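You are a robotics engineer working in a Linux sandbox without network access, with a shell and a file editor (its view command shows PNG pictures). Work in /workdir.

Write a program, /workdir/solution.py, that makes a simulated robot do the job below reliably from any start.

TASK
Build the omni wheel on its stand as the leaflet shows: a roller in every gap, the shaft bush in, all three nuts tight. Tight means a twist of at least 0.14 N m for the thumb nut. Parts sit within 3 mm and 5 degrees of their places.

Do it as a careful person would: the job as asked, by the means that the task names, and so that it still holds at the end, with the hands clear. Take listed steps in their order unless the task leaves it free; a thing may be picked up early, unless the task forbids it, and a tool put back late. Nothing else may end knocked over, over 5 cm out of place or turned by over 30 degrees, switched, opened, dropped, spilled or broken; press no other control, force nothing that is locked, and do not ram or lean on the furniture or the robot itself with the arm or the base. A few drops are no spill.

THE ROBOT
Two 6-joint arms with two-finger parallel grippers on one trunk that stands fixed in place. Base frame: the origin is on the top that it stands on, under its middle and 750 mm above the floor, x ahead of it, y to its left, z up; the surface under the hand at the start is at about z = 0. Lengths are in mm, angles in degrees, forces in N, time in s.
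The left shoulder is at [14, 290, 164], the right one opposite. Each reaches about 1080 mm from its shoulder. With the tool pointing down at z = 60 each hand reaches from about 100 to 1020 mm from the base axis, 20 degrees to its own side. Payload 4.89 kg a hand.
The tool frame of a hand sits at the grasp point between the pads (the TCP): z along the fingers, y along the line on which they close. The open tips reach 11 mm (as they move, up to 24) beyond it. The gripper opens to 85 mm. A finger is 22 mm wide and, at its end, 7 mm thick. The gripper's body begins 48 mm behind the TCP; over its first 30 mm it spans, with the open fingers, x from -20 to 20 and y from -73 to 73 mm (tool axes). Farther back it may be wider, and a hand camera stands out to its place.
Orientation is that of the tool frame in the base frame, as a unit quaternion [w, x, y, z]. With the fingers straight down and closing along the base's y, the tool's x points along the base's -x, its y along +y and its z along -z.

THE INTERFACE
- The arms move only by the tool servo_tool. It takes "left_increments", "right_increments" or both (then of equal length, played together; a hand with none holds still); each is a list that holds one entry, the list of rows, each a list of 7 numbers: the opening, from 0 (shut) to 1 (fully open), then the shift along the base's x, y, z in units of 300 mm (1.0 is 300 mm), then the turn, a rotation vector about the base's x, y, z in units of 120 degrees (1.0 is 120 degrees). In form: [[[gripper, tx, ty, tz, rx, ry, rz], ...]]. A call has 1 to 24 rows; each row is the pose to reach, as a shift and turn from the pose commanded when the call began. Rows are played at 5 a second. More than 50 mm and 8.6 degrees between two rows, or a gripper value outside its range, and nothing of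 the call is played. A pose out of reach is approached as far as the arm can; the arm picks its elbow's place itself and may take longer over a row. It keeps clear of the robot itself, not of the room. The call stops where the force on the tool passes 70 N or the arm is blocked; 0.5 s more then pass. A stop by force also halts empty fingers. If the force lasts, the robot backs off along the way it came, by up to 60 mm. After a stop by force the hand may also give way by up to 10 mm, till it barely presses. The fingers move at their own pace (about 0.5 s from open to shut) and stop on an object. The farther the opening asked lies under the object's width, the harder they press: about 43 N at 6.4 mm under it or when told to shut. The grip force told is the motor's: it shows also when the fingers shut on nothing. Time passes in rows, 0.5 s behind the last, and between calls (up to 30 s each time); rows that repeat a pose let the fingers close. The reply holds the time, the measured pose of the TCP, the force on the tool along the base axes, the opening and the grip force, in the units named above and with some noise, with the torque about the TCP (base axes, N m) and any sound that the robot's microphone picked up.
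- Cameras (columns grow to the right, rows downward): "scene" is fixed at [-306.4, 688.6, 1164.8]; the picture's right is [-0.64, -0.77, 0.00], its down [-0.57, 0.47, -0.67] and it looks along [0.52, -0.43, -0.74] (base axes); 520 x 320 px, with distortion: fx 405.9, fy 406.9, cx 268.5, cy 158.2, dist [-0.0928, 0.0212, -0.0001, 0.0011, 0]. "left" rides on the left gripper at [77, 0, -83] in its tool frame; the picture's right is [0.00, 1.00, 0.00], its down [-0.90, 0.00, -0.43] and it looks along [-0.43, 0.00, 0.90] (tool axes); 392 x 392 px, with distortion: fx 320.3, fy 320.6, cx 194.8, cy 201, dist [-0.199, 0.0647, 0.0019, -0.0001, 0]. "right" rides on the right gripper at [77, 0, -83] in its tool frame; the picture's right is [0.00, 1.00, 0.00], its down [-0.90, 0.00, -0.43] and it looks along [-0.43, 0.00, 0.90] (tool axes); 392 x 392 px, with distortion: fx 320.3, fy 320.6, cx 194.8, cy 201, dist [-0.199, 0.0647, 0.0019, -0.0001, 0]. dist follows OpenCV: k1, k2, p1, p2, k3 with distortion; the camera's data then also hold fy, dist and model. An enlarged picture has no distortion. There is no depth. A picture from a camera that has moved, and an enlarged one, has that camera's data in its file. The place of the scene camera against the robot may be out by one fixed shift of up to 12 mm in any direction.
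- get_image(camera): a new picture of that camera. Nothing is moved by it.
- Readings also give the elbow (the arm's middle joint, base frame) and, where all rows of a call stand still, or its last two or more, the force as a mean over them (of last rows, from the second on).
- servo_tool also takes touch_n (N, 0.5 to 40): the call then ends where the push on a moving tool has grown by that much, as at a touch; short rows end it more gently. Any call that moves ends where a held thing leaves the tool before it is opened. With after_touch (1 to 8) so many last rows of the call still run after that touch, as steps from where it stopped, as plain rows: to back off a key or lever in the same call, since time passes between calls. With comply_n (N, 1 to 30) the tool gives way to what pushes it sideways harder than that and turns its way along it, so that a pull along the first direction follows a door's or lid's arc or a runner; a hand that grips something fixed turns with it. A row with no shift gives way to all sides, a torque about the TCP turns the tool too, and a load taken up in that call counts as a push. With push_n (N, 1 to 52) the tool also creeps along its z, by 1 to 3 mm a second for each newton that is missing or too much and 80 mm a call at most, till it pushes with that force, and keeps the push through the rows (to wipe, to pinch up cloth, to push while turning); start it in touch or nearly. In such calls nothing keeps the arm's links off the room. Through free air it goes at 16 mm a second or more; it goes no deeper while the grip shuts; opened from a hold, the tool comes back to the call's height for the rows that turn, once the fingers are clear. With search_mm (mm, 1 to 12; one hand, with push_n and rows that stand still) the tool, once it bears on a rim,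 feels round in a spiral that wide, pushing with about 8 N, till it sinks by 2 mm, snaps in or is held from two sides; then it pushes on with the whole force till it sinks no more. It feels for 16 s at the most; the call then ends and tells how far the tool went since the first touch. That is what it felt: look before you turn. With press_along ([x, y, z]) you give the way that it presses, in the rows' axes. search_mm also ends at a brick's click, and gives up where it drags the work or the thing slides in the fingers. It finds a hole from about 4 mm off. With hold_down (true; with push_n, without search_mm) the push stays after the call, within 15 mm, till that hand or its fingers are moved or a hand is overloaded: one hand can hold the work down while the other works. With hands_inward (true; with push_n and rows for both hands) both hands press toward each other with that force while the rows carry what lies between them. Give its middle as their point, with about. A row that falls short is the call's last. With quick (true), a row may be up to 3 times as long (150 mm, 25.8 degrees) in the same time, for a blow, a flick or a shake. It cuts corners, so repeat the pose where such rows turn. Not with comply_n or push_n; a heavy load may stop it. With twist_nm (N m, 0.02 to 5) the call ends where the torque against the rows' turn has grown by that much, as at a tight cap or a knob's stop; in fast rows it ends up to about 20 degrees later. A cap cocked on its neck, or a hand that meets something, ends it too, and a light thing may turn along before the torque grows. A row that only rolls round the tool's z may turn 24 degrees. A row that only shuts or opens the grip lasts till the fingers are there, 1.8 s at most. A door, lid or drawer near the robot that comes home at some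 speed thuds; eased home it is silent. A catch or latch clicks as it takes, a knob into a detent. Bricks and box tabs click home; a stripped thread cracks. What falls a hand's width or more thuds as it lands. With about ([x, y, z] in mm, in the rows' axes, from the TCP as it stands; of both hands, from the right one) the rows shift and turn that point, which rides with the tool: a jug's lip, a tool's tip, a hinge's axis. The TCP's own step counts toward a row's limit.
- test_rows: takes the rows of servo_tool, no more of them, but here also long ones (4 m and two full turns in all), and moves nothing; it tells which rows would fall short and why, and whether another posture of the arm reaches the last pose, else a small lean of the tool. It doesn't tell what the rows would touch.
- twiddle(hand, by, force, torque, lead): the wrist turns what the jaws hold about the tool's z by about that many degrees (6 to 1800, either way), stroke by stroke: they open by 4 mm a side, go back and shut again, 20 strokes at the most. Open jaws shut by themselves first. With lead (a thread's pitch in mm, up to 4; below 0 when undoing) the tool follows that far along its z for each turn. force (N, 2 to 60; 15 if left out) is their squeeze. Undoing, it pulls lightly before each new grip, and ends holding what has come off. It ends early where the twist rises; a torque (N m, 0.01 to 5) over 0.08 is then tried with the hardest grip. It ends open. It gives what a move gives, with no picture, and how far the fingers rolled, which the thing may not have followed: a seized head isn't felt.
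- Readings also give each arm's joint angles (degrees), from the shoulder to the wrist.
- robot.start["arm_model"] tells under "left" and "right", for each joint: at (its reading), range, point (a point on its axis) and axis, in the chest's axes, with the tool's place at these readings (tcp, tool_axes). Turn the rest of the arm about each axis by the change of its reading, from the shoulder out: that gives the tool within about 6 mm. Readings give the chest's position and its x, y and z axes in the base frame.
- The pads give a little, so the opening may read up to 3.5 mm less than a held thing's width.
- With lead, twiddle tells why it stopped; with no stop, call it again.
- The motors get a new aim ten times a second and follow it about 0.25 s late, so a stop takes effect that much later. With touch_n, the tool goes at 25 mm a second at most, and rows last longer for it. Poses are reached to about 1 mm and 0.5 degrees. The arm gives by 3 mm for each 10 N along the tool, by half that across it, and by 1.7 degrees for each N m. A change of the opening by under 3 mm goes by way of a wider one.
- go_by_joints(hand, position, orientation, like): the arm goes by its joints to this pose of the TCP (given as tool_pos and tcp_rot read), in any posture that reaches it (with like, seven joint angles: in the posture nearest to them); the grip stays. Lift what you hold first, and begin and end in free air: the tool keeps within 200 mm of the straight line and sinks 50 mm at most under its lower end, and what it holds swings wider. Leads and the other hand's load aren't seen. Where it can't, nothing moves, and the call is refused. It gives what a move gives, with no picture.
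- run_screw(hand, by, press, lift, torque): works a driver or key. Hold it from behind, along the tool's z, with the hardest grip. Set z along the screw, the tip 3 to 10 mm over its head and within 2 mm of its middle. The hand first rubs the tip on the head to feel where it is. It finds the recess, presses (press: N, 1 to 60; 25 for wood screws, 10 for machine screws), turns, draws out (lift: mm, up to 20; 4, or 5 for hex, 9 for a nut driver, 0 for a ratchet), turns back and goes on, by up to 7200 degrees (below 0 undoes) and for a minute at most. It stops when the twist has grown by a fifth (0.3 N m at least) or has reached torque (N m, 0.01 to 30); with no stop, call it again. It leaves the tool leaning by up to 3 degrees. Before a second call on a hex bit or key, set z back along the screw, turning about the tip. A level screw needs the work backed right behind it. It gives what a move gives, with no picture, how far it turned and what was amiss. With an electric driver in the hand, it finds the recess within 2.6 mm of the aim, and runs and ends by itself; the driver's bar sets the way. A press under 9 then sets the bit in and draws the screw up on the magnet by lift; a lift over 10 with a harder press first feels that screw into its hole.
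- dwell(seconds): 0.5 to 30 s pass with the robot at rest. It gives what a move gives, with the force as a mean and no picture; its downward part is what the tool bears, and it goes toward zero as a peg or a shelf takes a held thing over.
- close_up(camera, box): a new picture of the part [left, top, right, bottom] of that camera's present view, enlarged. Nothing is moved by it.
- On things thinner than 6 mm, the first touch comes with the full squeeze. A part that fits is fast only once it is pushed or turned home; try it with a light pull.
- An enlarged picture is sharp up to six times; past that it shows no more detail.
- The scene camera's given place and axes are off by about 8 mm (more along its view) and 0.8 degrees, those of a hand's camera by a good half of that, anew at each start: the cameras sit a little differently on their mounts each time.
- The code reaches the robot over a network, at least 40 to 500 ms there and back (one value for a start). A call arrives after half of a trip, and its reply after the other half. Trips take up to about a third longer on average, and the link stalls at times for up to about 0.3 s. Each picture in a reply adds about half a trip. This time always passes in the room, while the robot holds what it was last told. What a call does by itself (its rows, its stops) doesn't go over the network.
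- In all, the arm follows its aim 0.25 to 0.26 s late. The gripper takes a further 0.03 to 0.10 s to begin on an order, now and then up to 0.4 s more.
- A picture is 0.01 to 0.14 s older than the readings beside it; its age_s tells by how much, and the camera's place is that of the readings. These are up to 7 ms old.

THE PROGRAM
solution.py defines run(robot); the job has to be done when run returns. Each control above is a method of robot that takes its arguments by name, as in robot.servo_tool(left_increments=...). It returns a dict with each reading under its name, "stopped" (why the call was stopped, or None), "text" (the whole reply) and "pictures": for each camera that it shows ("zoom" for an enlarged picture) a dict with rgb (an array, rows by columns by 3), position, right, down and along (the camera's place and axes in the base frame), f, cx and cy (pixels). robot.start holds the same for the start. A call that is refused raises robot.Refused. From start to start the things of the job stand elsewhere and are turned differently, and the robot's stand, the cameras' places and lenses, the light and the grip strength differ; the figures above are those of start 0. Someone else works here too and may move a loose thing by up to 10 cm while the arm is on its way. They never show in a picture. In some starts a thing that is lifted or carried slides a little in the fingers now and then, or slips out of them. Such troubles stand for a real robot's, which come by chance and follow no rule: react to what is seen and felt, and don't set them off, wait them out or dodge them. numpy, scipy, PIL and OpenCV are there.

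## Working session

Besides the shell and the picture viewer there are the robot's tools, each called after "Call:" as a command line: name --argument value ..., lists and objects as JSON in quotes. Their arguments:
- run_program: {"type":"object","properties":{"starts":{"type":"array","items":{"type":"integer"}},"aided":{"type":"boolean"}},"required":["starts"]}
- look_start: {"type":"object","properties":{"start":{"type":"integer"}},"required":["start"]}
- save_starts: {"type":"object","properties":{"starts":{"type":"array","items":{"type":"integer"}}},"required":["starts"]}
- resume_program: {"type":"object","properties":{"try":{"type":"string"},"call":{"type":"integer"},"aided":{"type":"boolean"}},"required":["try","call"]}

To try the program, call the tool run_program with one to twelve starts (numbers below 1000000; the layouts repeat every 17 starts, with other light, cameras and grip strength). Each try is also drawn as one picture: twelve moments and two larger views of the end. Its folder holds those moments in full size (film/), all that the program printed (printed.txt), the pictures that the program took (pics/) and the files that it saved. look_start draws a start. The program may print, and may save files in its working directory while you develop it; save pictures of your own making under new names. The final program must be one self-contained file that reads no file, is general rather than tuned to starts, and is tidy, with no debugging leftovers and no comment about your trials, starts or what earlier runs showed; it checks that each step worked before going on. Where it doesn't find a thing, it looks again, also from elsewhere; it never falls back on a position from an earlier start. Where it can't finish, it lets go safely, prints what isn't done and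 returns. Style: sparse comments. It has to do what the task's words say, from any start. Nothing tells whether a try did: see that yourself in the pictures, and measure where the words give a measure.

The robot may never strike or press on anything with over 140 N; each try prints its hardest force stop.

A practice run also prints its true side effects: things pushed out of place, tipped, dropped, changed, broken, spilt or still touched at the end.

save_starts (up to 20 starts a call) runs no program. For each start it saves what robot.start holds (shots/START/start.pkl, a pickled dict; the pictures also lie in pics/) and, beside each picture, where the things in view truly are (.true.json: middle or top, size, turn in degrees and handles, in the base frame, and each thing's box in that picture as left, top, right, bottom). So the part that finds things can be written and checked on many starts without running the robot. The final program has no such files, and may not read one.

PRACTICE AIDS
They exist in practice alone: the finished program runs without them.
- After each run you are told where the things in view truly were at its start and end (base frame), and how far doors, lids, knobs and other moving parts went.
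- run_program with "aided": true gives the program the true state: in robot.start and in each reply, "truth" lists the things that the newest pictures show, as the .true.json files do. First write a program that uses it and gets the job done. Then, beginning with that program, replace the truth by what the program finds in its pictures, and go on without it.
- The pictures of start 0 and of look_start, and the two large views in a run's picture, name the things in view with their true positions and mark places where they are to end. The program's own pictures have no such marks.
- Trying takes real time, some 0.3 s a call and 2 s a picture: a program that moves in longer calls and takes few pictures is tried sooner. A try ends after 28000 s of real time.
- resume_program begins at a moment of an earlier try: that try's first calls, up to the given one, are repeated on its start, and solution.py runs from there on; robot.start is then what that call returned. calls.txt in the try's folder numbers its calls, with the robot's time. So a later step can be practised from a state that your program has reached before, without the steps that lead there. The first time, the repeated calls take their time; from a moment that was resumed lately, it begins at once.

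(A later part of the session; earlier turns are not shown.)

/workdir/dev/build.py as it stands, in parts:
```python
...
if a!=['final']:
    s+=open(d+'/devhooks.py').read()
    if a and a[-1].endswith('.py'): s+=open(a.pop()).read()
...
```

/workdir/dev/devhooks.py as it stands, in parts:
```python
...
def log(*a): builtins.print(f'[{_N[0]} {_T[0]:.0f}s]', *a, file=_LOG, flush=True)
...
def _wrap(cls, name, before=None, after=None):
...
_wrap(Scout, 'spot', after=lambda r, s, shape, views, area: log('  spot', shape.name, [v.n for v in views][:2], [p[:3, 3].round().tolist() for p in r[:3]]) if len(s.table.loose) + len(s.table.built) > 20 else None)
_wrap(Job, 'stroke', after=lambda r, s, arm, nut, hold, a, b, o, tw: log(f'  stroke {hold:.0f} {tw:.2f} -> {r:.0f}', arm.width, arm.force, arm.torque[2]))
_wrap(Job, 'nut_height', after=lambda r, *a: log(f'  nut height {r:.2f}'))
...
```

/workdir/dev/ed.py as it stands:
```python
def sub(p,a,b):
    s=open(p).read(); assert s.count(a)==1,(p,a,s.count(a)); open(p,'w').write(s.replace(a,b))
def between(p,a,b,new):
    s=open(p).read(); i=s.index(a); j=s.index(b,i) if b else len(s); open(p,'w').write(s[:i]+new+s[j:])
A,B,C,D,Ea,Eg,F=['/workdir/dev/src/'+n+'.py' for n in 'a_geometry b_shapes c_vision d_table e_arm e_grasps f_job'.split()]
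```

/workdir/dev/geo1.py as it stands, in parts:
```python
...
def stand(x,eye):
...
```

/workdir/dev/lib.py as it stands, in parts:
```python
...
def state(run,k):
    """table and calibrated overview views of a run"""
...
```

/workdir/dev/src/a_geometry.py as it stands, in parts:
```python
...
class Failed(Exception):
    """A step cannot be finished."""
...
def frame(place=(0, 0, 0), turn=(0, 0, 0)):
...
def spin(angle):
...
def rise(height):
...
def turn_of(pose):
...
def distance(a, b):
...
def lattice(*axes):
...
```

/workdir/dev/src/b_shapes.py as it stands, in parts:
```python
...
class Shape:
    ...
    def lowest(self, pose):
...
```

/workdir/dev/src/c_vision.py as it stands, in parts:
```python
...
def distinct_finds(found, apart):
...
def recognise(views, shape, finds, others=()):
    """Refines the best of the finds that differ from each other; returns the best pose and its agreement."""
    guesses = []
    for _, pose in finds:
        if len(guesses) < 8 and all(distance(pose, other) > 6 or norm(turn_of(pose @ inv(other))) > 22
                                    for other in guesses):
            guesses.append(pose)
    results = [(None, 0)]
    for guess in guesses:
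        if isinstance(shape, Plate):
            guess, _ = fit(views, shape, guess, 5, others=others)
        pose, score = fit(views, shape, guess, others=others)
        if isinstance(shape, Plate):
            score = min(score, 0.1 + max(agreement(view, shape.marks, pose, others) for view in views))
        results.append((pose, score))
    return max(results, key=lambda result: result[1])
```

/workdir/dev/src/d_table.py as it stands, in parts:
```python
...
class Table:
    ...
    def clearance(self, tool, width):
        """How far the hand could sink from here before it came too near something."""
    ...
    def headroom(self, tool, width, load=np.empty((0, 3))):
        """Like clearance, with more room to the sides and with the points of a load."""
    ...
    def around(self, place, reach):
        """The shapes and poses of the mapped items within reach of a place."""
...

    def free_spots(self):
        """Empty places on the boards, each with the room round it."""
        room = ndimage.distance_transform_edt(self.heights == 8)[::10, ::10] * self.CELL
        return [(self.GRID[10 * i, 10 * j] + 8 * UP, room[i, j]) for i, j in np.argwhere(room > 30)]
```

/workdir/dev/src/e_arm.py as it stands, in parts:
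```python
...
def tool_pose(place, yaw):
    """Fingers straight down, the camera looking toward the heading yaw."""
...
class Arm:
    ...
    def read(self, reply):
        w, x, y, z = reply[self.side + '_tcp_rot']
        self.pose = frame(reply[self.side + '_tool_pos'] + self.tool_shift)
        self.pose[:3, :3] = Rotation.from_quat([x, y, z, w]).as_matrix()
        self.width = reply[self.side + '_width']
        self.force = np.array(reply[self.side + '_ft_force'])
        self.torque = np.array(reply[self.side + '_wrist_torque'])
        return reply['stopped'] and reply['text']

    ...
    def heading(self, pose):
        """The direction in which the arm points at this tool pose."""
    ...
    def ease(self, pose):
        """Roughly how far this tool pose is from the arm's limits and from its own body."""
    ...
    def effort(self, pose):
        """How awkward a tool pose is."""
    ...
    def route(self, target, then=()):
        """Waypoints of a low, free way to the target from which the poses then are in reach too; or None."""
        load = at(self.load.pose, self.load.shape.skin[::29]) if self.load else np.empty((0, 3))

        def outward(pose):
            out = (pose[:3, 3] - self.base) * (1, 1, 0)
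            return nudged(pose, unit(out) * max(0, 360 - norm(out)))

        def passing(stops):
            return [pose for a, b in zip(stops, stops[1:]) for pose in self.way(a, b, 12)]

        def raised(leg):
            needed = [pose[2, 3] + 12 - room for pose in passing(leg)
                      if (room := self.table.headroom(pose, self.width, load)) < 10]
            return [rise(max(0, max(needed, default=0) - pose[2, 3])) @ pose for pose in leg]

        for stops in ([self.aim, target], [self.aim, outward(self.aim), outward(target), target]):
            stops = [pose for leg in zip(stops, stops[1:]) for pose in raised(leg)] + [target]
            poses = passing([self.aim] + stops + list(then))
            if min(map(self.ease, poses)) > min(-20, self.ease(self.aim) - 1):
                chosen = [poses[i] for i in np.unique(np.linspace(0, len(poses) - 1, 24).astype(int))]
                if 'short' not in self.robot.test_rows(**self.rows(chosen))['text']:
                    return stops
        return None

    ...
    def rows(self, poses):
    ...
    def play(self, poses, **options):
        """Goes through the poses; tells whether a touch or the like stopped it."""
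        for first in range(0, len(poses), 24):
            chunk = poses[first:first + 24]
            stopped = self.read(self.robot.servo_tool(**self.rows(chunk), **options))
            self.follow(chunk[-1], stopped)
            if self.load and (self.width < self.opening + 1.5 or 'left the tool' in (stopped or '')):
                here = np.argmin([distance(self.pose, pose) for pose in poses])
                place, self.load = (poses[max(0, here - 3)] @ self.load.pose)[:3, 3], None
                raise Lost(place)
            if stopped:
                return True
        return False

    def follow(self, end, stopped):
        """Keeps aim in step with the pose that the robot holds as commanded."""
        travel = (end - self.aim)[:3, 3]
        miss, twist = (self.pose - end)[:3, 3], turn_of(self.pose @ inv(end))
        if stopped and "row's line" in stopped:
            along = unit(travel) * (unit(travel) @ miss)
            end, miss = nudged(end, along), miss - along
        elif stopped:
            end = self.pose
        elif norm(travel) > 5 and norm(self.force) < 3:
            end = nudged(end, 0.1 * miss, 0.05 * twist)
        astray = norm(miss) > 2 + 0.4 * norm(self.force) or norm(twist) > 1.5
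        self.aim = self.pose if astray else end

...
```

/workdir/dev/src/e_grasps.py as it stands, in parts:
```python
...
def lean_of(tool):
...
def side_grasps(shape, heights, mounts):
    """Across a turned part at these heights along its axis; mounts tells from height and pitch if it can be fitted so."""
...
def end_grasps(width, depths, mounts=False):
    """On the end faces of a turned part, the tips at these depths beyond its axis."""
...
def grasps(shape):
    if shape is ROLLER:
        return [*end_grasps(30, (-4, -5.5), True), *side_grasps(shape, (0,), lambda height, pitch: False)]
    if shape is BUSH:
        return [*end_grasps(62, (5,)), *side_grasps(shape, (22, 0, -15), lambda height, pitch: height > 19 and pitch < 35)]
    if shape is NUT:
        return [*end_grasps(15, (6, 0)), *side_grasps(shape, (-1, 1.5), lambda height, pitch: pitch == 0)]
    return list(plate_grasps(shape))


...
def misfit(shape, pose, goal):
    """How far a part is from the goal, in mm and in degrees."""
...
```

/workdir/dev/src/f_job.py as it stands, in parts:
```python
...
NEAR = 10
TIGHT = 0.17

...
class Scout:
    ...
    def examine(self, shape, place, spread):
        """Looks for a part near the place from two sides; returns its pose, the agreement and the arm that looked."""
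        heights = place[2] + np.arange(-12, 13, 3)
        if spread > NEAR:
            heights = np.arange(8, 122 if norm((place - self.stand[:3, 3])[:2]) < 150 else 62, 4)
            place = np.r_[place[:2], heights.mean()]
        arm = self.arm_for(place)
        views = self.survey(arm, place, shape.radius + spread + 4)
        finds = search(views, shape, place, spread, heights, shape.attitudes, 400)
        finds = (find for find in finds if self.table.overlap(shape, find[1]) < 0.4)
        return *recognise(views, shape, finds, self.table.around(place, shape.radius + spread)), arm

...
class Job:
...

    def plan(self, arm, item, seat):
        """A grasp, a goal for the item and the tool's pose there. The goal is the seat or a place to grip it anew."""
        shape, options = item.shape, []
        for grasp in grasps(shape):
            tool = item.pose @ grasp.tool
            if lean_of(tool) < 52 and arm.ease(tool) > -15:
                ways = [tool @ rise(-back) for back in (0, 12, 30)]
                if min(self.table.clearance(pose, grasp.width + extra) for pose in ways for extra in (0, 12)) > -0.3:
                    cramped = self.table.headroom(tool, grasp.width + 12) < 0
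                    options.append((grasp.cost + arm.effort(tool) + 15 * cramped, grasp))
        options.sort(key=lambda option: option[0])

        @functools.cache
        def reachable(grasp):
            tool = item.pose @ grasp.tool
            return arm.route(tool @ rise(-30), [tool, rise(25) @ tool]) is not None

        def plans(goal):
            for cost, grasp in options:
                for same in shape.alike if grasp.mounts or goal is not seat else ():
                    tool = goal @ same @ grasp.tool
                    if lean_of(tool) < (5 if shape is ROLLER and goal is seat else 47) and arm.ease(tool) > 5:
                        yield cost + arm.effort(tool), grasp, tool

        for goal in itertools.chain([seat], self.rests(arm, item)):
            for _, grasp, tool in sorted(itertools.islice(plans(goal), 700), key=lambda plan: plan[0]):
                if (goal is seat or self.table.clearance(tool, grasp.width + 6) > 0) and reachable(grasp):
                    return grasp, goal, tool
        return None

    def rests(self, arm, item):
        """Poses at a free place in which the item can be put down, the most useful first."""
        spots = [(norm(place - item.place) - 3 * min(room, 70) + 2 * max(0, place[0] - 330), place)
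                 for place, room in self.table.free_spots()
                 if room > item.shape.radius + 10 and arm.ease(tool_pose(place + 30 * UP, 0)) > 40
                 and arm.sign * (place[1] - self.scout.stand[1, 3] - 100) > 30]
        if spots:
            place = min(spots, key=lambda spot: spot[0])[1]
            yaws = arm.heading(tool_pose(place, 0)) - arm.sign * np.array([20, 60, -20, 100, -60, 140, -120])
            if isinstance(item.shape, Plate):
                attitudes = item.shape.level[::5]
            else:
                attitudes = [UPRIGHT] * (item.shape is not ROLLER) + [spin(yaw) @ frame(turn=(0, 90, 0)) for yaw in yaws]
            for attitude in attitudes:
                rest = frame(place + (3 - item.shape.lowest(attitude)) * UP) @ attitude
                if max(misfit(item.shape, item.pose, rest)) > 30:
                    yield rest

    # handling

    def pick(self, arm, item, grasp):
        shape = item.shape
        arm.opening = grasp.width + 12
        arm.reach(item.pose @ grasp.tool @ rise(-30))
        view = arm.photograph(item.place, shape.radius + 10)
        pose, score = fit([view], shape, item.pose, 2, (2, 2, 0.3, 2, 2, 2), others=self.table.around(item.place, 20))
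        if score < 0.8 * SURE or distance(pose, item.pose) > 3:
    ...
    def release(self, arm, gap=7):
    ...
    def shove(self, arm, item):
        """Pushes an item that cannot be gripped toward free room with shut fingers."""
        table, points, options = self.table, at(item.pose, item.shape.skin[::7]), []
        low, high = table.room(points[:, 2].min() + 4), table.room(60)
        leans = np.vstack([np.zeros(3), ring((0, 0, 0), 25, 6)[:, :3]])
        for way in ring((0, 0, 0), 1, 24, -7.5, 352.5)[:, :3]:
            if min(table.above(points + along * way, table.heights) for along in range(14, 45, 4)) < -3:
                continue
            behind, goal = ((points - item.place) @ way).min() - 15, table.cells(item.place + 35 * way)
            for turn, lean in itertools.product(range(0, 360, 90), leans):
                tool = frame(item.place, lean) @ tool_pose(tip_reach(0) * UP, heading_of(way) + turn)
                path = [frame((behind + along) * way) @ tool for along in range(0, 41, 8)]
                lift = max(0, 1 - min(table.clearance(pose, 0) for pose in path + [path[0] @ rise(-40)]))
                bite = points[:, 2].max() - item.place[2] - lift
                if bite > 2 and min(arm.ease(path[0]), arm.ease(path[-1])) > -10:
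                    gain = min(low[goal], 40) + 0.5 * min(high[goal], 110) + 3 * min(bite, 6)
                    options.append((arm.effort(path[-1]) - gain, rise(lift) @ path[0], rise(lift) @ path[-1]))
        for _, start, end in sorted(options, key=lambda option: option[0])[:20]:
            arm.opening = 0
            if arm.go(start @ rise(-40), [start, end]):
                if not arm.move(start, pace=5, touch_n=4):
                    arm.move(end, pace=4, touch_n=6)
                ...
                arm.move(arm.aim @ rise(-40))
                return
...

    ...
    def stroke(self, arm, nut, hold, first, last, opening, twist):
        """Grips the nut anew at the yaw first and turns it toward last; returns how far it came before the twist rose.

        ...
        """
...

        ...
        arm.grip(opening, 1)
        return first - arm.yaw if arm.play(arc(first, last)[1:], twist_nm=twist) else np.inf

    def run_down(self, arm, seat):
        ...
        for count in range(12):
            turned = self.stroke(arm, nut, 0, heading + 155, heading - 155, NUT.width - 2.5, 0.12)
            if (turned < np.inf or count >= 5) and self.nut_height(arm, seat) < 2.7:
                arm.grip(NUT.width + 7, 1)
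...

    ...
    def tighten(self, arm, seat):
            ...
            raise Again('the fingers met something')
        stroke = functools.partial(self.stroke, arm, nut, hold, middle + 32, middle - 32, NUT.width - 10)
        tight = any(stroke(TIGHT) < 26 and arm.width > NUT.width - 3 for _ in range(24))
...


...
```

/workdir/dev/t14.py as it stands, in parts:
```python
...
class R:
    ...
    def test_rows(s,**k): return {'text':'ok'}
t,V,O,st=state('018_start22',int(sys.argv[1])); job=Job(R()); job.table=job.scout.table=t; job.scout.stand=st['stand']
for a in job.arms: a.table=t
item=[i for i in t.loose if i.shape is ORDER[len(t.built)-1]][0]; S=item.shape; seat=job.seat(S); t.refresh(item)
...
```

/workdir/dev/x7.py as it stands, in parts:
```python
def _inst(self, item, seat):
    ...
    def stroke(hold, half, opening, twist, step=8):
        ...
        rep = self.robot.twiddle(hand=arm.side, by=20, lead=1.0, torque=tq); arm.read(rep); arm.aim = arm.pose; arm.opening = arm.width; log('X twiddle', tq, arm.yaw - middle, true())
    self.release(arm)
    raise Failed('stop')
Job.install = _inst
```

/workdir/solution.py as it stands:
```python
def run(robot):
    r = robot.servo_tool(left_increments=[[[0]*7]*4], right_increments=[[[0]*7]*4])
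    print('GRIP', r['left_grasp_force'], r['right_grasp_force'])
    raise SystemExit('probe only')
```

```bash
cd /workdir/dev; cp -r src /tmp/src_019; python3 - <<'E'
from ed import *
between(F,"    def plan(self, arm, item, seat):","    # handling",'''    def plan(self, arm, item, seat):
        """A grasp, a goal for the item and the tool's pose there. The goal is the seat or a place to grip it anew."""
        @functools.cache
        def reachable(grasp):
            tool = item.pose @ grasp.tool
            return arm.route(tool @ rise(-30), [tool, rise(25) @ tool]) is not None

        holds = self.holds(arm, item.shape, item.pose, -15)
        for goal in self.goals(arm, item, seat):
            for grasp, tool in self.puts(arm, item.shape, holds, goal, goal is seat):
                if reachable(grasp):
                    return grasp, goal, tool
        return None

    def holds(self, arm, shape, pose, ease):
        """The grasps with which a part in this pose can be taken, as (cost, grasp), best first."""
        found = []
        for grasp in grasps(shape):
            tool = pose @ grasp.tool
            if lean_of(tool) < 52 and arm.ease(tool) > ease and all(
                    self.table.clearance(tool @ rise(-back), grasp.width + extra) > -0.3
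                    for back in (0, 12, 30) for extra in (0, 12)):
                cramped = self.table.headroom(tool, grasp.width + 12) < 0
                found.append((grasp.cost + arm.effort(tool) + 15 * cramped, grasp))
        return sorted(found, key=lambda hold: hold[0])

    def puts(self, arm, shape, holds, goal, mounting):
        """The holds that can put the part at the goal, as (grasp, the tool's pose there), best first."""
        def options():
            for cost, grasp in holds:
                for same in shape.alike if grasp.mounts or not mounting else ():
                    tool = goal @ same @ grasp.tool
                    if lean_of(tool) < (5 if shape is ROLLER and mounting else 47) and arm.ease(tool) > 5:
                        yield cost + arm.effort(tool), grasp, tool

        for _, grasp, tool in sorted(itertools.islice(options(), 700), key=lambda option: option[0]):
            if mounting or self.table.clearance(tool, grasp.width + 6) > 0:
                yield grasp, tool

    def goals(self, arm, item, seat):
        """The seat, then resting poses that are one move away from it, then those that are two."""
        yield seat
        near, far = [], []
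        for rest in self.rests(arm, item):
            holds = self.holds(arm, item.shape, rise(-2.5) @ rest, 15)
            if any(self.puts(arm, item.shape, holds, seat, True)):
                near.append(rest)
                yield rest
            else:
                far.append((rest, holds))
        for rest, holds in far:
            if any(put for goal in near for put in self.puts(arm, item.shape, holds, goal, False)):
                yield rest

    def rests(self, arm, item):
        """Poses at a few free places in which the item can be put down, the most useful first."""
        shape = item.shape
        spots = [(3 * min(room, 60) + 2 * min(room_above, 170) - norm(place - item.place), frame(place))
                 for place, room, room_above in self.table.free_spots()
                 if room > max(30, shape.radius + 10) and arm.ease(tool_pose(place + 30 * UP, 0)) > 40
                 and arm.sign * (place[1] - self.scout.stand[1, 3] - 100) > 30]
        for _, spot in distinct_finds(spots, 70)[:4]:
            yaws = arm.heading(spot @ DOWN) - arm.sign * np.array([20, 60, -20, 100, -60, 140, -120])
            if isinstance(shape, Plate):
                attitudes = shape.level[::5]
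            else:
                attitudes = [UPRIGHT] * (shape is not ROLLER) + [spin(yaw) @ frame(turn=(0, 90, 0)) for yaw in yaws]
            for attitude in attitudes:
                rest = rise(3 - shape.lowest(attitude)) @ spot @ attitude
                if max(misfit(shape, item.pose, rest)) > 30:
                    yield rest

''')
sub(F,"        for goal in self.goals(arm, item, seat):","        for goal in self.goals(arm, item, seat) if holds else ():")
between(D,"    def free_spots(self):",None,'''    def free_spots(self):
        """Places on the table and the boards, each with the level room round it and the way to anything tall."""
        room = sum(ndimage.distance_transform_edt(self.heights == height) for height in (0, 8)) * self.CELL
        places = lattice(range(200, 501, 20), range(-560, 561, 20), [0]).reshape(-1, 3)
        cells = self.cells(places)
        places[:, 2] = self.heights[cells]
        return zip(places, room[cells], self.room(40)[cells])


''')
sub(Ea,"""np.linspace(0, len(poses) - 1, 24).astype(int))]
                if 'short' not in self.robot.test_rows(**self.rows(chosen))['text']:""","""np.linspace(0, len(poses) - 1, 21).astype(int))]
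                if 'short' not in self.robot.test_rows(**self.rows([*chosen, target, *then]))['text']:""")
sub(C,"""        results.append((pose, score))
    return max""","""        if not any(other is shape and distance(pose, known) < 0.8 * shape.radius for other, known in others):
            results.append((pose, score))
    return max""")
sub(F,"finds, self.table.around(place, shape.radius + spread)), arm","finds, self.table.around(place, shape.radius + 1.5 * spread)), arm")
sub(Eg,"< 2.5:\n        tilt -=","< max(2.5, 60 / shape.radius):\n        tilt -=")
sub(F,"""                    gain = min(low[goal], 40) + 0.5 * min(high[goal], 110) + 3 * min(bite, 6)
""","""                    gain = room + 3 * min(bite, 6)
""")
sub(F,"""            behind, goal = ((points - item.place) @ way).min() - 15, table.cells(item.place + 35 * way)
""","""            behind, goal = ((points - item.place) @ way).min() - 15, item.place + 35 * way
            cell = table.cells(goal)
            room = min(low[cell], 40) + 0.5 * min(high[cell], 110) + min(arm.ease(tool_pose(goal, 0)), 20)
""")
sub(F,"""                    gain = room + 3 * min(bite, 6)
                    options.append((arm.effort(path[-1]) - gain, rise(lift) @ path[0], rise(lift) @ path[-1]))
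""","""                    cost = arm.effort(path[-1]) - room - 3 * min(bite, 6)
                    options.append((cost, rise(lift) @ path[0], rise(lift) @ path[-1]))
""")
# strokes
sub(Ea,'''"""Goes through the poses; tells whether a touch or the like stopped it."""''','''"""Goes through the poses; where a touch or the like stops it, returns what the robot told."""''')
sub(Ea,"""            if stopped:
                return True
        return False

    def follow""","""            if stopped:
                return stopped
        return ''

    def follow""")
sub(Ea,"return reply['stopped'] and reply['text']","return reply['text'] if reply['stopped'] else ''")
sub(Ea,"'left the tool' in (stopped or '')","'left the tool' in stopped")
sub(Ea,"""if stopped and "row's line" in stopped:""","""if "row's line" in stopped:""")
sub(F,"""turns it toward last; returns how far it came before the twist rose.""","""turns it toward last; tells whether the twist was reached.""")
sub(F,"""        return first - arm.yaw if arm.play(arc(first, last)[1:], twist_nm=twist) else np.inf
""","""        return 'torque grew' in arm.play(arc(first, last)[1:], twist_nm=twist) and arm.width > NUT.width - 3
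""")
sub(F,"""            turned = self.stroke(arm, nut, 0, heading + 155, heading - 155, NUT.width - 2.5, 0.12)
            if (turned < np.inf or count >= 5) and""","""            stiff = self.stroke(arm, nut, 0, heading + 155, heading - 155, NUT.width - 2.5, 0.12)
            if (stiff or count >= 5) and""")
between(F,"        stroke = functools.partial(","        self.release(arm)\n        if not tight",'''        stroke = functools.partial(self.stroke, arm, nut, hold, middle + 32, middle - 32, 0)
        # A weak grip slips on the knurl, so the margin is given up if it cannot be had.
        reached = (twist for twist in 14 * [1.3 * TIGHT] + 10 * [1.1 * TIGHT] if stroke(twist))
        tight = len(list(itertools.islice(reached, 2))) == 2
        if tight and not stroke(1.8 * TIGHT):
            stroke(1.8 * TIGHT)
''')
sub(F,"TIGHT = 0.17","TIGHT = 0.14")
H='devhooks.py'
sub(H,"-> {r:.0f}', arm.width, arm.force, arm.torque[2]))","-> {(a - arm.yaw) if r else np.inf:.0f}', arm.width, arm.force, arm.torque[2], 'gf', _T[1][arm.side + '_grasp_force']))")
sub(H,"_SH = {","""def _moved(r, s, *targets, **k):
    if not r and distance(s.pose, targets[-1]) > 3: log('  MISS', s.side, (s.pose - targets[-1])[:3, 3], turn_of(s.pose @ inv(targets[-1])), [t[:3, 3].round().tolist() for t in targets], _T[1]['text'][:900].replace('\\n', ' | '))
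_wrap(Arm, 'move', after=_moved)
_SH = {""")
sub('t14.py',"state('018_start22',","state(os.environ.get('RUN','018_start22'),")
E
(RUN=019_start35 python3 t14.py 20 14 1 > /tmp/a.txt &  RUN=019_start45 python3 t14.py 18 14 2 > /tmp/b.txt & RUN=019_start48 python3 t14.py 17 14 3 > /tmp/c.txt &  RUN=019_start48 python3 t14.py 3 14 3 > /tmp/d.txt; wait); for f in a b c d; do cat /tmp/$f.txt; echo; done; nproc
```

```text
[226. 115.  17.] 90 -18 0(45,45,c5) seat(0,0,c3) 2s
[335.  31.   9.] 90 112 0(45,45,c16) seat(0,0,c3) 1s
[ 384. -521.    7.] 180 -90 90(45,45,c16) 0(45,45,c5) seat(0,0,c3) 8s
[ 249. -359.   17.] 90 145 90(15,0,c10) 0(45,45,c5) seat(0,0,c3) 8s
[ 279. -205.   15.] 0 0 seat(0,0,c3) 1s
[545. -40.   9.] 90 -7 shove(-90,z7) 90(30,30,c4) 0(45,45,c5) seat(0,0,c3) 8s
[ 278. -429.   15.] 180 -90 90(45,45,c16) 0(45,45,c5) seat(0,0,c3) 8s
[ 371. -460.   17.] 90 -11 shove(-90,z19) 90(15,0,c30) 0(45,45,c5) seat(0,0,c3) 8s
[409.  93.  17.] 90 -80 90(0,0,c0) 0(45,45,c5) seat(0,0,c3) 9s
[420.  48.   7.] 180 -90 shove(-15,z7) shove(-60,z7) 90(45,45,c16) 0(45,45,c5) seat(0,0,c3) 23s
[ 401. -361.   15.] 0 0 seat(0,0,c3) 0s
[ 369. -187.   15.] 180 -90 shove(-90,z16) shove(-90,z15) shove(-90,z15) shove(90,z15) shove(-90,z15) 26s
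[228.  26.   9.] 90 -89 90(0,0,c15) 0(45,45,c5) seat(0,0,c3) 5s
[ 245. -484.   17.] 90 -71 0(47,45,c0) seat(0,0,c3) 1s

[ 488. -477.   17.] 90 107 90(0,0,c15) 0(45,45,c5) seat(0,0,c3) 9s
[404. -37.  19.] 180 -90 shove(-75,z17) shove(-75,z5) 90(45,45,c16) 0(45,45,c5) seat(0,0,c3) 17s
[ 389. -436.   15.] 0 0 0(30,30,c3) seat(0,0,c3) 2s
[ 436. -270.   17.] 90 -12 shove(-90,z17) shove(90,z17) shove(-90,z17) shove(90,z17) shove(-90,z17) 1s
[ 305. -187.   11.] 0 0 seat(0,0,c3) 0s
[518.  -5.   7.] 0 0 0(15,15,c3) seat(0,0,c3) 2s
[ 212. -468.   15.] 180 -90 90(45,45,c16) 0(45,45,c5) seat(0,0,c3) 9s
[435.  46.   9.] 90 -42 90(15,15,c4) 0(45,45,c5) seat(0,0,c3) 7s
[ 506. -238.    9.] 90 -146 shove(90,z9) shove(90,z9) 0(45,45,c5) seat(0,0,c3) 2s
[409.  32.   9.] 90 -39 90(15,0,c10) 0(45,45,c5) seat(0,0,c3) 8s
[ 302. -179.    9.] 90 -111 90(0,0,c0) 0(45,45,c5) seat(0,0,c3) 7s
[ 209. -513.   17.] 90 78 90(15,0,c10) 0(45,45,c5) seat(0,0,c3) 8s
[520.  36.   9.] 90 164 0(45,45,c5) seat(0,0,c3) 1s
[ 550. -131.    9.] 90 139 shove(-90,z7) shove(-90,z7) shove(-90,z7) shove(105,z7) 0(45,45,c5) 3s

[ 482. -138.   15.] 88 85 90(2,0,c0) 0(47,45,c0) seat(0,0,c2) 16s
[ 207. -241.   38.] 0 0 seat(0,0,c2) 1s
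[ 543. -344.   15.] 88 -94 90(15,0,c15) 0(45,45,c0) seat(0,0,c2) 16s
[ 286. -323.   23.] 88 -10 0(43,45,c0) seat(0,0,c2) 2s
[ 518. -136.   30.] 0 0 seat(15,15,c5) 1s
[ 472. -519.   31.] 180 -90 90(45,45,c0) 0(47,45,c0) seat(0,0,c2) 17s
[ 251. -105.   27.] 88 -25 90(15,0,c15) 0(45,45,c0) seat(0,0,c2) 14s
[459. -42.  15.] 88 107 0(45,45,c0) seat(0,0,c2) 2s
[426. -69.  15.] 88 -61 0(43,45,c0) seat(0,0,c2) 2s
[ 490. -244.   39.] 180 -90 90(45,45,c0) 0(47,45,c11) seat(0,0,c2) 12s
[210.  46.  15.] 88 -44 90(2,0,c8) 0(45,45,c0) seat(0,0,c2) 10s
[284.  61.  39.] 180 -90 90(45,47,c0) 0(45,45,c0) seat(0,0,c2) 14s
[ 247. -416.   38.] 0 0 seat(15,15,c5) 0s
[ 463. -149.   23.] 88 -91 0(43,45,c0) seat(0,0,c2) 1s

[ 482. -138.   11.] 90 85 seat(0,0,c0) 0s
[ 214. -270.   19.] 90 -96 seat(15,0,c0) 0s
[ 338. -135.   11.] 90 -174 seat(0,0,c0) 0s
[ 284. -539.   11.] 90 -109 seat(15,0,c0) 0s
[292.  75.  19.] 90 107 seat(0,0,c0) 0s
[ 316. -477.   19.] 90 -105 seat(0,0,c0) 0s
[459. -42.  11.] 90 107 seat(0,0,c0) 0s
[494. -86.  11.] 90 79 seat(0,0,c0) 0s
[210.  46.  11.] 90 -44 seat(0,0,c0) 0s
[227. -58.  11.] 90 173 seat(0,0,c0) 0s
[461. -21.  11.] 90 65 seat(0,0,c0) 0s
[250.  47.  11.] 90 -28 seat(0,0,c0) 0s
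[ 546. -110.   11.] 90 61 seat(45,0,c15) 0s
[477.   5.  11.] 90 -11 seat(0,0,c0) 0s

2
```

```bash
cd /workdir/dev; python3 - <<'E'
from ed import *
between(F,"    def goals(self, arm, item, seat):","    def rests(",'''    def goals(self, arm, item, seat):
        """The seat, then resting poses that are one move away from it, then those that are two, and so on."""
        yield seat
        goals = [seat]
        rests = ((rest, self.holds(arm, item.shape, rise(-2.5) @ rest, 15)) for rest in self.rests(arm, item))
        while goals:
            near, far = [], []
            for rest, holds in rests:
                if any(put for goal in goals for put in self.puts(arm, item.shape, holds, goal, goal is seat)):
                    near.append(rest)
                    yield rest
                else:
                    far.append((rest, holds))
            goals, rests = near[:4], far

''')
sub(F,"""            if isinstance(shape, Plate):
                attitudes = shape.level[::5]
            else:
                attitudes = [UPRIGHT] * (shape is not ROLLER) + [spin(yaw) @ frame(turn=(0, 90, 0)) for yaw in yaws]
            for attitude in attitudes:
""","""            attitudes = [spin(yaw) @ frame(turn=(0, 90, 0)) for yaw in yaws]
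            if shape is not ROLLER:
                attitudes = shape.level[::5] if isinstance(shape, Plate) else [UPRIGHT, *attitudes, INVERTED]
            for attitude in attitudes:
""")
sub(Eg,"""        return [*end_grasps(15, (6, 0)), *side_grasps(shape, (-1, 1.5), lambda height, pitch: pitch == 0)]""",
"""        return [*end_grasps(15, (6, 0)),
                *side_grasps(shape, (-1, 1.5, -5, 6), lambda height, pitch: abs(height) < 2 and pitch == 0)]""")
sub(Eg,"""        return [*end_grasps(62, (5,)), *side_grasps(shape, (22, 0, -15), lambda height, pitch: height > 19 and pitch < 35)]""",
"""        return [*end_grasps(62, (5,)),
                *side_grasps(shape, (22, 0, -15), lambda height, pitch: height > 19 and pitch < 35)]""")
E
(RUN=019_start35 python3 t14.py 20 14 1 > /tmp/a.txt &  RUN=019_start45 python3 t14.py 18 14 2 > /tmp/b.txt; wait); for f in a b; do cat /tmp/$f.txt; echo; done; python3 build.py 019_start40 18
```

```text
[226. 115.  17.] 90 -18 0(45,45,c5) seat(0,0,c3) 1s
[335.  31.   9.] 90 112 0(45,45,c16) seat(0,0,c3) 1s
[ 384. -521.    7.] 180 -90 90(45,45,c16) 0(45,45,c5) seat(0,0,c3) 9s
[ 249. -359.   17.] 90 145 90(15,0,c12) 0(45,45,c5) seat(0,0,c3) 8s
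[ 279. -205.   15.] 0 0 seat(0,0,c3) 0s
[545. -40.   9.] 90 -7 90(30,30,c3) 0(45,45,c5) seat(0,0,c3) 8s
[ 278. -429.   15.] 180 -90 90(45,45,c16) 0(45,45,c5) seat(0,0,c3) 8s
[ 371. -460.   17.] 90 -11 shove(-90,z19) 90(15,0,c30) 0(45,45,c5) seat(0,0,c3) 9s
[409.  93.  17.] 90 -80 90(0,0,c0) 0(45,45,c5) seat(0,0,c3) 9s
[420.  48.   7.] 180 -90 90(45,45,c16) 90(0,0,c0) 0(45,45,c5) seat(0,0,c3) 17s
[ 401. -361.   15.] 0 0 seat(0,0,c3) 0s
[ 369. -187.   15.] 180 -90 180(0,0,c0) 90(45,45,c16) 0(45,45,c5) seat(0,0,c3) 16s
[228.  26.   9.] 90 -89 90(0,0,c12) 0(45,45,c5) seat(0,0,c3) 8s
[ 245. -484.   17.] 90 -71 0(47,45,c0) seat(0,0,c3) 1s

[ 488. -477.   17.] 90 107 90(0,0,c15) 0(45,45,c5) seat(0,0,c3) 9s
[404. -37.  19.] 180 -90 shove(-75,z17) 180(15,15,c13) 90(45,45,c16) 0(45,45,c5) seat(0,0,c3) 17s
[ 389. -436.   15.] 0 0 0(30,30,c3) seat(0,0,c3) 1s
[ 436. -270.   17.] 90 -12 shove(-90,z17) shove(90,z17) shove(-90,z17) shove(90,z17) shove(-90,z17) 1s
[ 305. -187.   11.] 0 0 seat(0,0,c3) 0s
[518.  -5.   7.] 0 0 0(15,15,c3) seat(0,0,c3) 1s
[ 212. -468.   15.] 180 -90 90(45,45,c16) 0(45,45,c5) seat(0,0,c3) 9s
[435.  46.   9.] 90 -42 90(0,0,c12) 0(45,45,c5) seat(0,0,c3) 8s
[ 506. -238.    9.] 90 -146 90(21,15,c20) 0(45,45,c5) seat(0,0,c3) 8s
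[409.  32.   9.] 90 -39 90(15,0,c10) 0(45,45,c5) seat(0,0,c3) 8s
[ 302. -179.    9.] 90 -111 90(0,0,c0) 0(45,45,c5) seat(0,0,c3) 8s
[ 209. -513.   17.] 90 78 90(15,0,c10) 0(45,45,c5) seat(0,0,c3) 9s
[520.  36.   9.] 90 164 0(45,45,c5) seat(0,0,c3) 1s
[ 550. -131.    9.] 90 139 shove(-90,z7) shove(-90,z7) shove(-90,z7) shove(105,z7) 0(45,45,c5) 2s

resume at call 732
1726 lines
```

```bash
cd /workdir/dev; cat > x8.py <<'E'

def _stop(*a): raise Failed('stop')
Job.run_down = _stop
E
python3 build.py 019_start40 18 x8.py
```

```text
resume at call 732
1729 lines
```

Call:
resume_program --try "019_start40" --call 732

```text
start 40: the program ran to its end; ended at 1211 s after 180 calls; force stops 0; side effects: none; picture: runs/022_start40/film.png
truly, at the start (base frame, mm): roller carrier middle [210.0, 334.0, 15.0], turned -107.0 degrees; rubber roller middle [455.0, -219.0, 22.0], turned -95.0 degrees; rubber roller middle [451.0, -271.0, 22.0], turned -95.0 degrees; rubber roller middle [446.0, -323.0, 22.0], turned -95.0 degrees; rubber roller middle [442.0, -375.0, 22.0], turned -95.0 degrees; rubber roller middle [438.0, -427.0, 22.0], turned -95.0 degrees; rubber roller middle [433.0, -479.0, 22.0], turned -95.0 degrees; carrier cover middle [431.0, 344.0, 13.0], turned 152.0 degrees; roller carrier middle [297.0, 167.0, 16.0], turned -107.0 degrees; rubber roller middle [370.0, -212.0, 22.0], turned -95.0 degrees; rubber roller middle [366.0, -264.0, 22.0], turned -95.0 degrees; rubber roller middle [362.0, -316.0, 22.0], turned -95.0 degrees; rubber roller middle [357.0, -368.0, 22.0], turned -95.0 degrees; rubber roller middle [353.0, -420.0, 22.0], turned -95.0 degrees; rubber roller middle [348.0, -471.0, 22.0], turned -95.0 degrees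; carrier cover middle [446.0, 126.0, 13.0], turned -86.0 degrees
truly, at the end (base frame, mm): roller carrier middle [330.0, -50.0, 42.0], turned -90.0 degrees; rubber roller middle [379.0, -49.0, 73.0], turned -180.0 degrees; rubber roller middle [280.0, -50.0, 73.0], turned 0.0 degrees; rubber roller middle [330.0, 0.0, 47.0], turned 90.0 degrees; carrier cover middle [330.0, -50.0, 55.0], turned 150.0 degrees; roller carrier middle [329.0, -50.0, 68.0], turned -90.0 degrees; rubber roller middle [354.0, -7.0, 73.0], turned -120.0 degrees; rubber roller middle [304.0, -7.0, 73.0], turned -60.0 degrees; rubber roller middle [304.0, -93.0, 73.0], turned 60.0 degrees; rubber roller middle [286.0, -25.0, 47.0], turned -30.0 degrees; carrier cover middle [329.0, -50.0, 81.0], turned -90.0 degrees; shaft bush middle [330.0, -50.0, 67.0], turned -69.0 degrees; thumb nut middle [230.0, -368.0, 16.0], turned 128.0 degrees; thumb nut middle [428.0, -41.0, 8.0], turned -131.0 degrees; thumb nut middle [358.0, -50.0, 99.0], turned -151.0 degrees; wheel parts board middle [354.0, -341.0, 12.0], turned -95.0 degrees
nut: it has been moved; trying again
Not finished: stop. Still to do: nut, nut, nut.
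```

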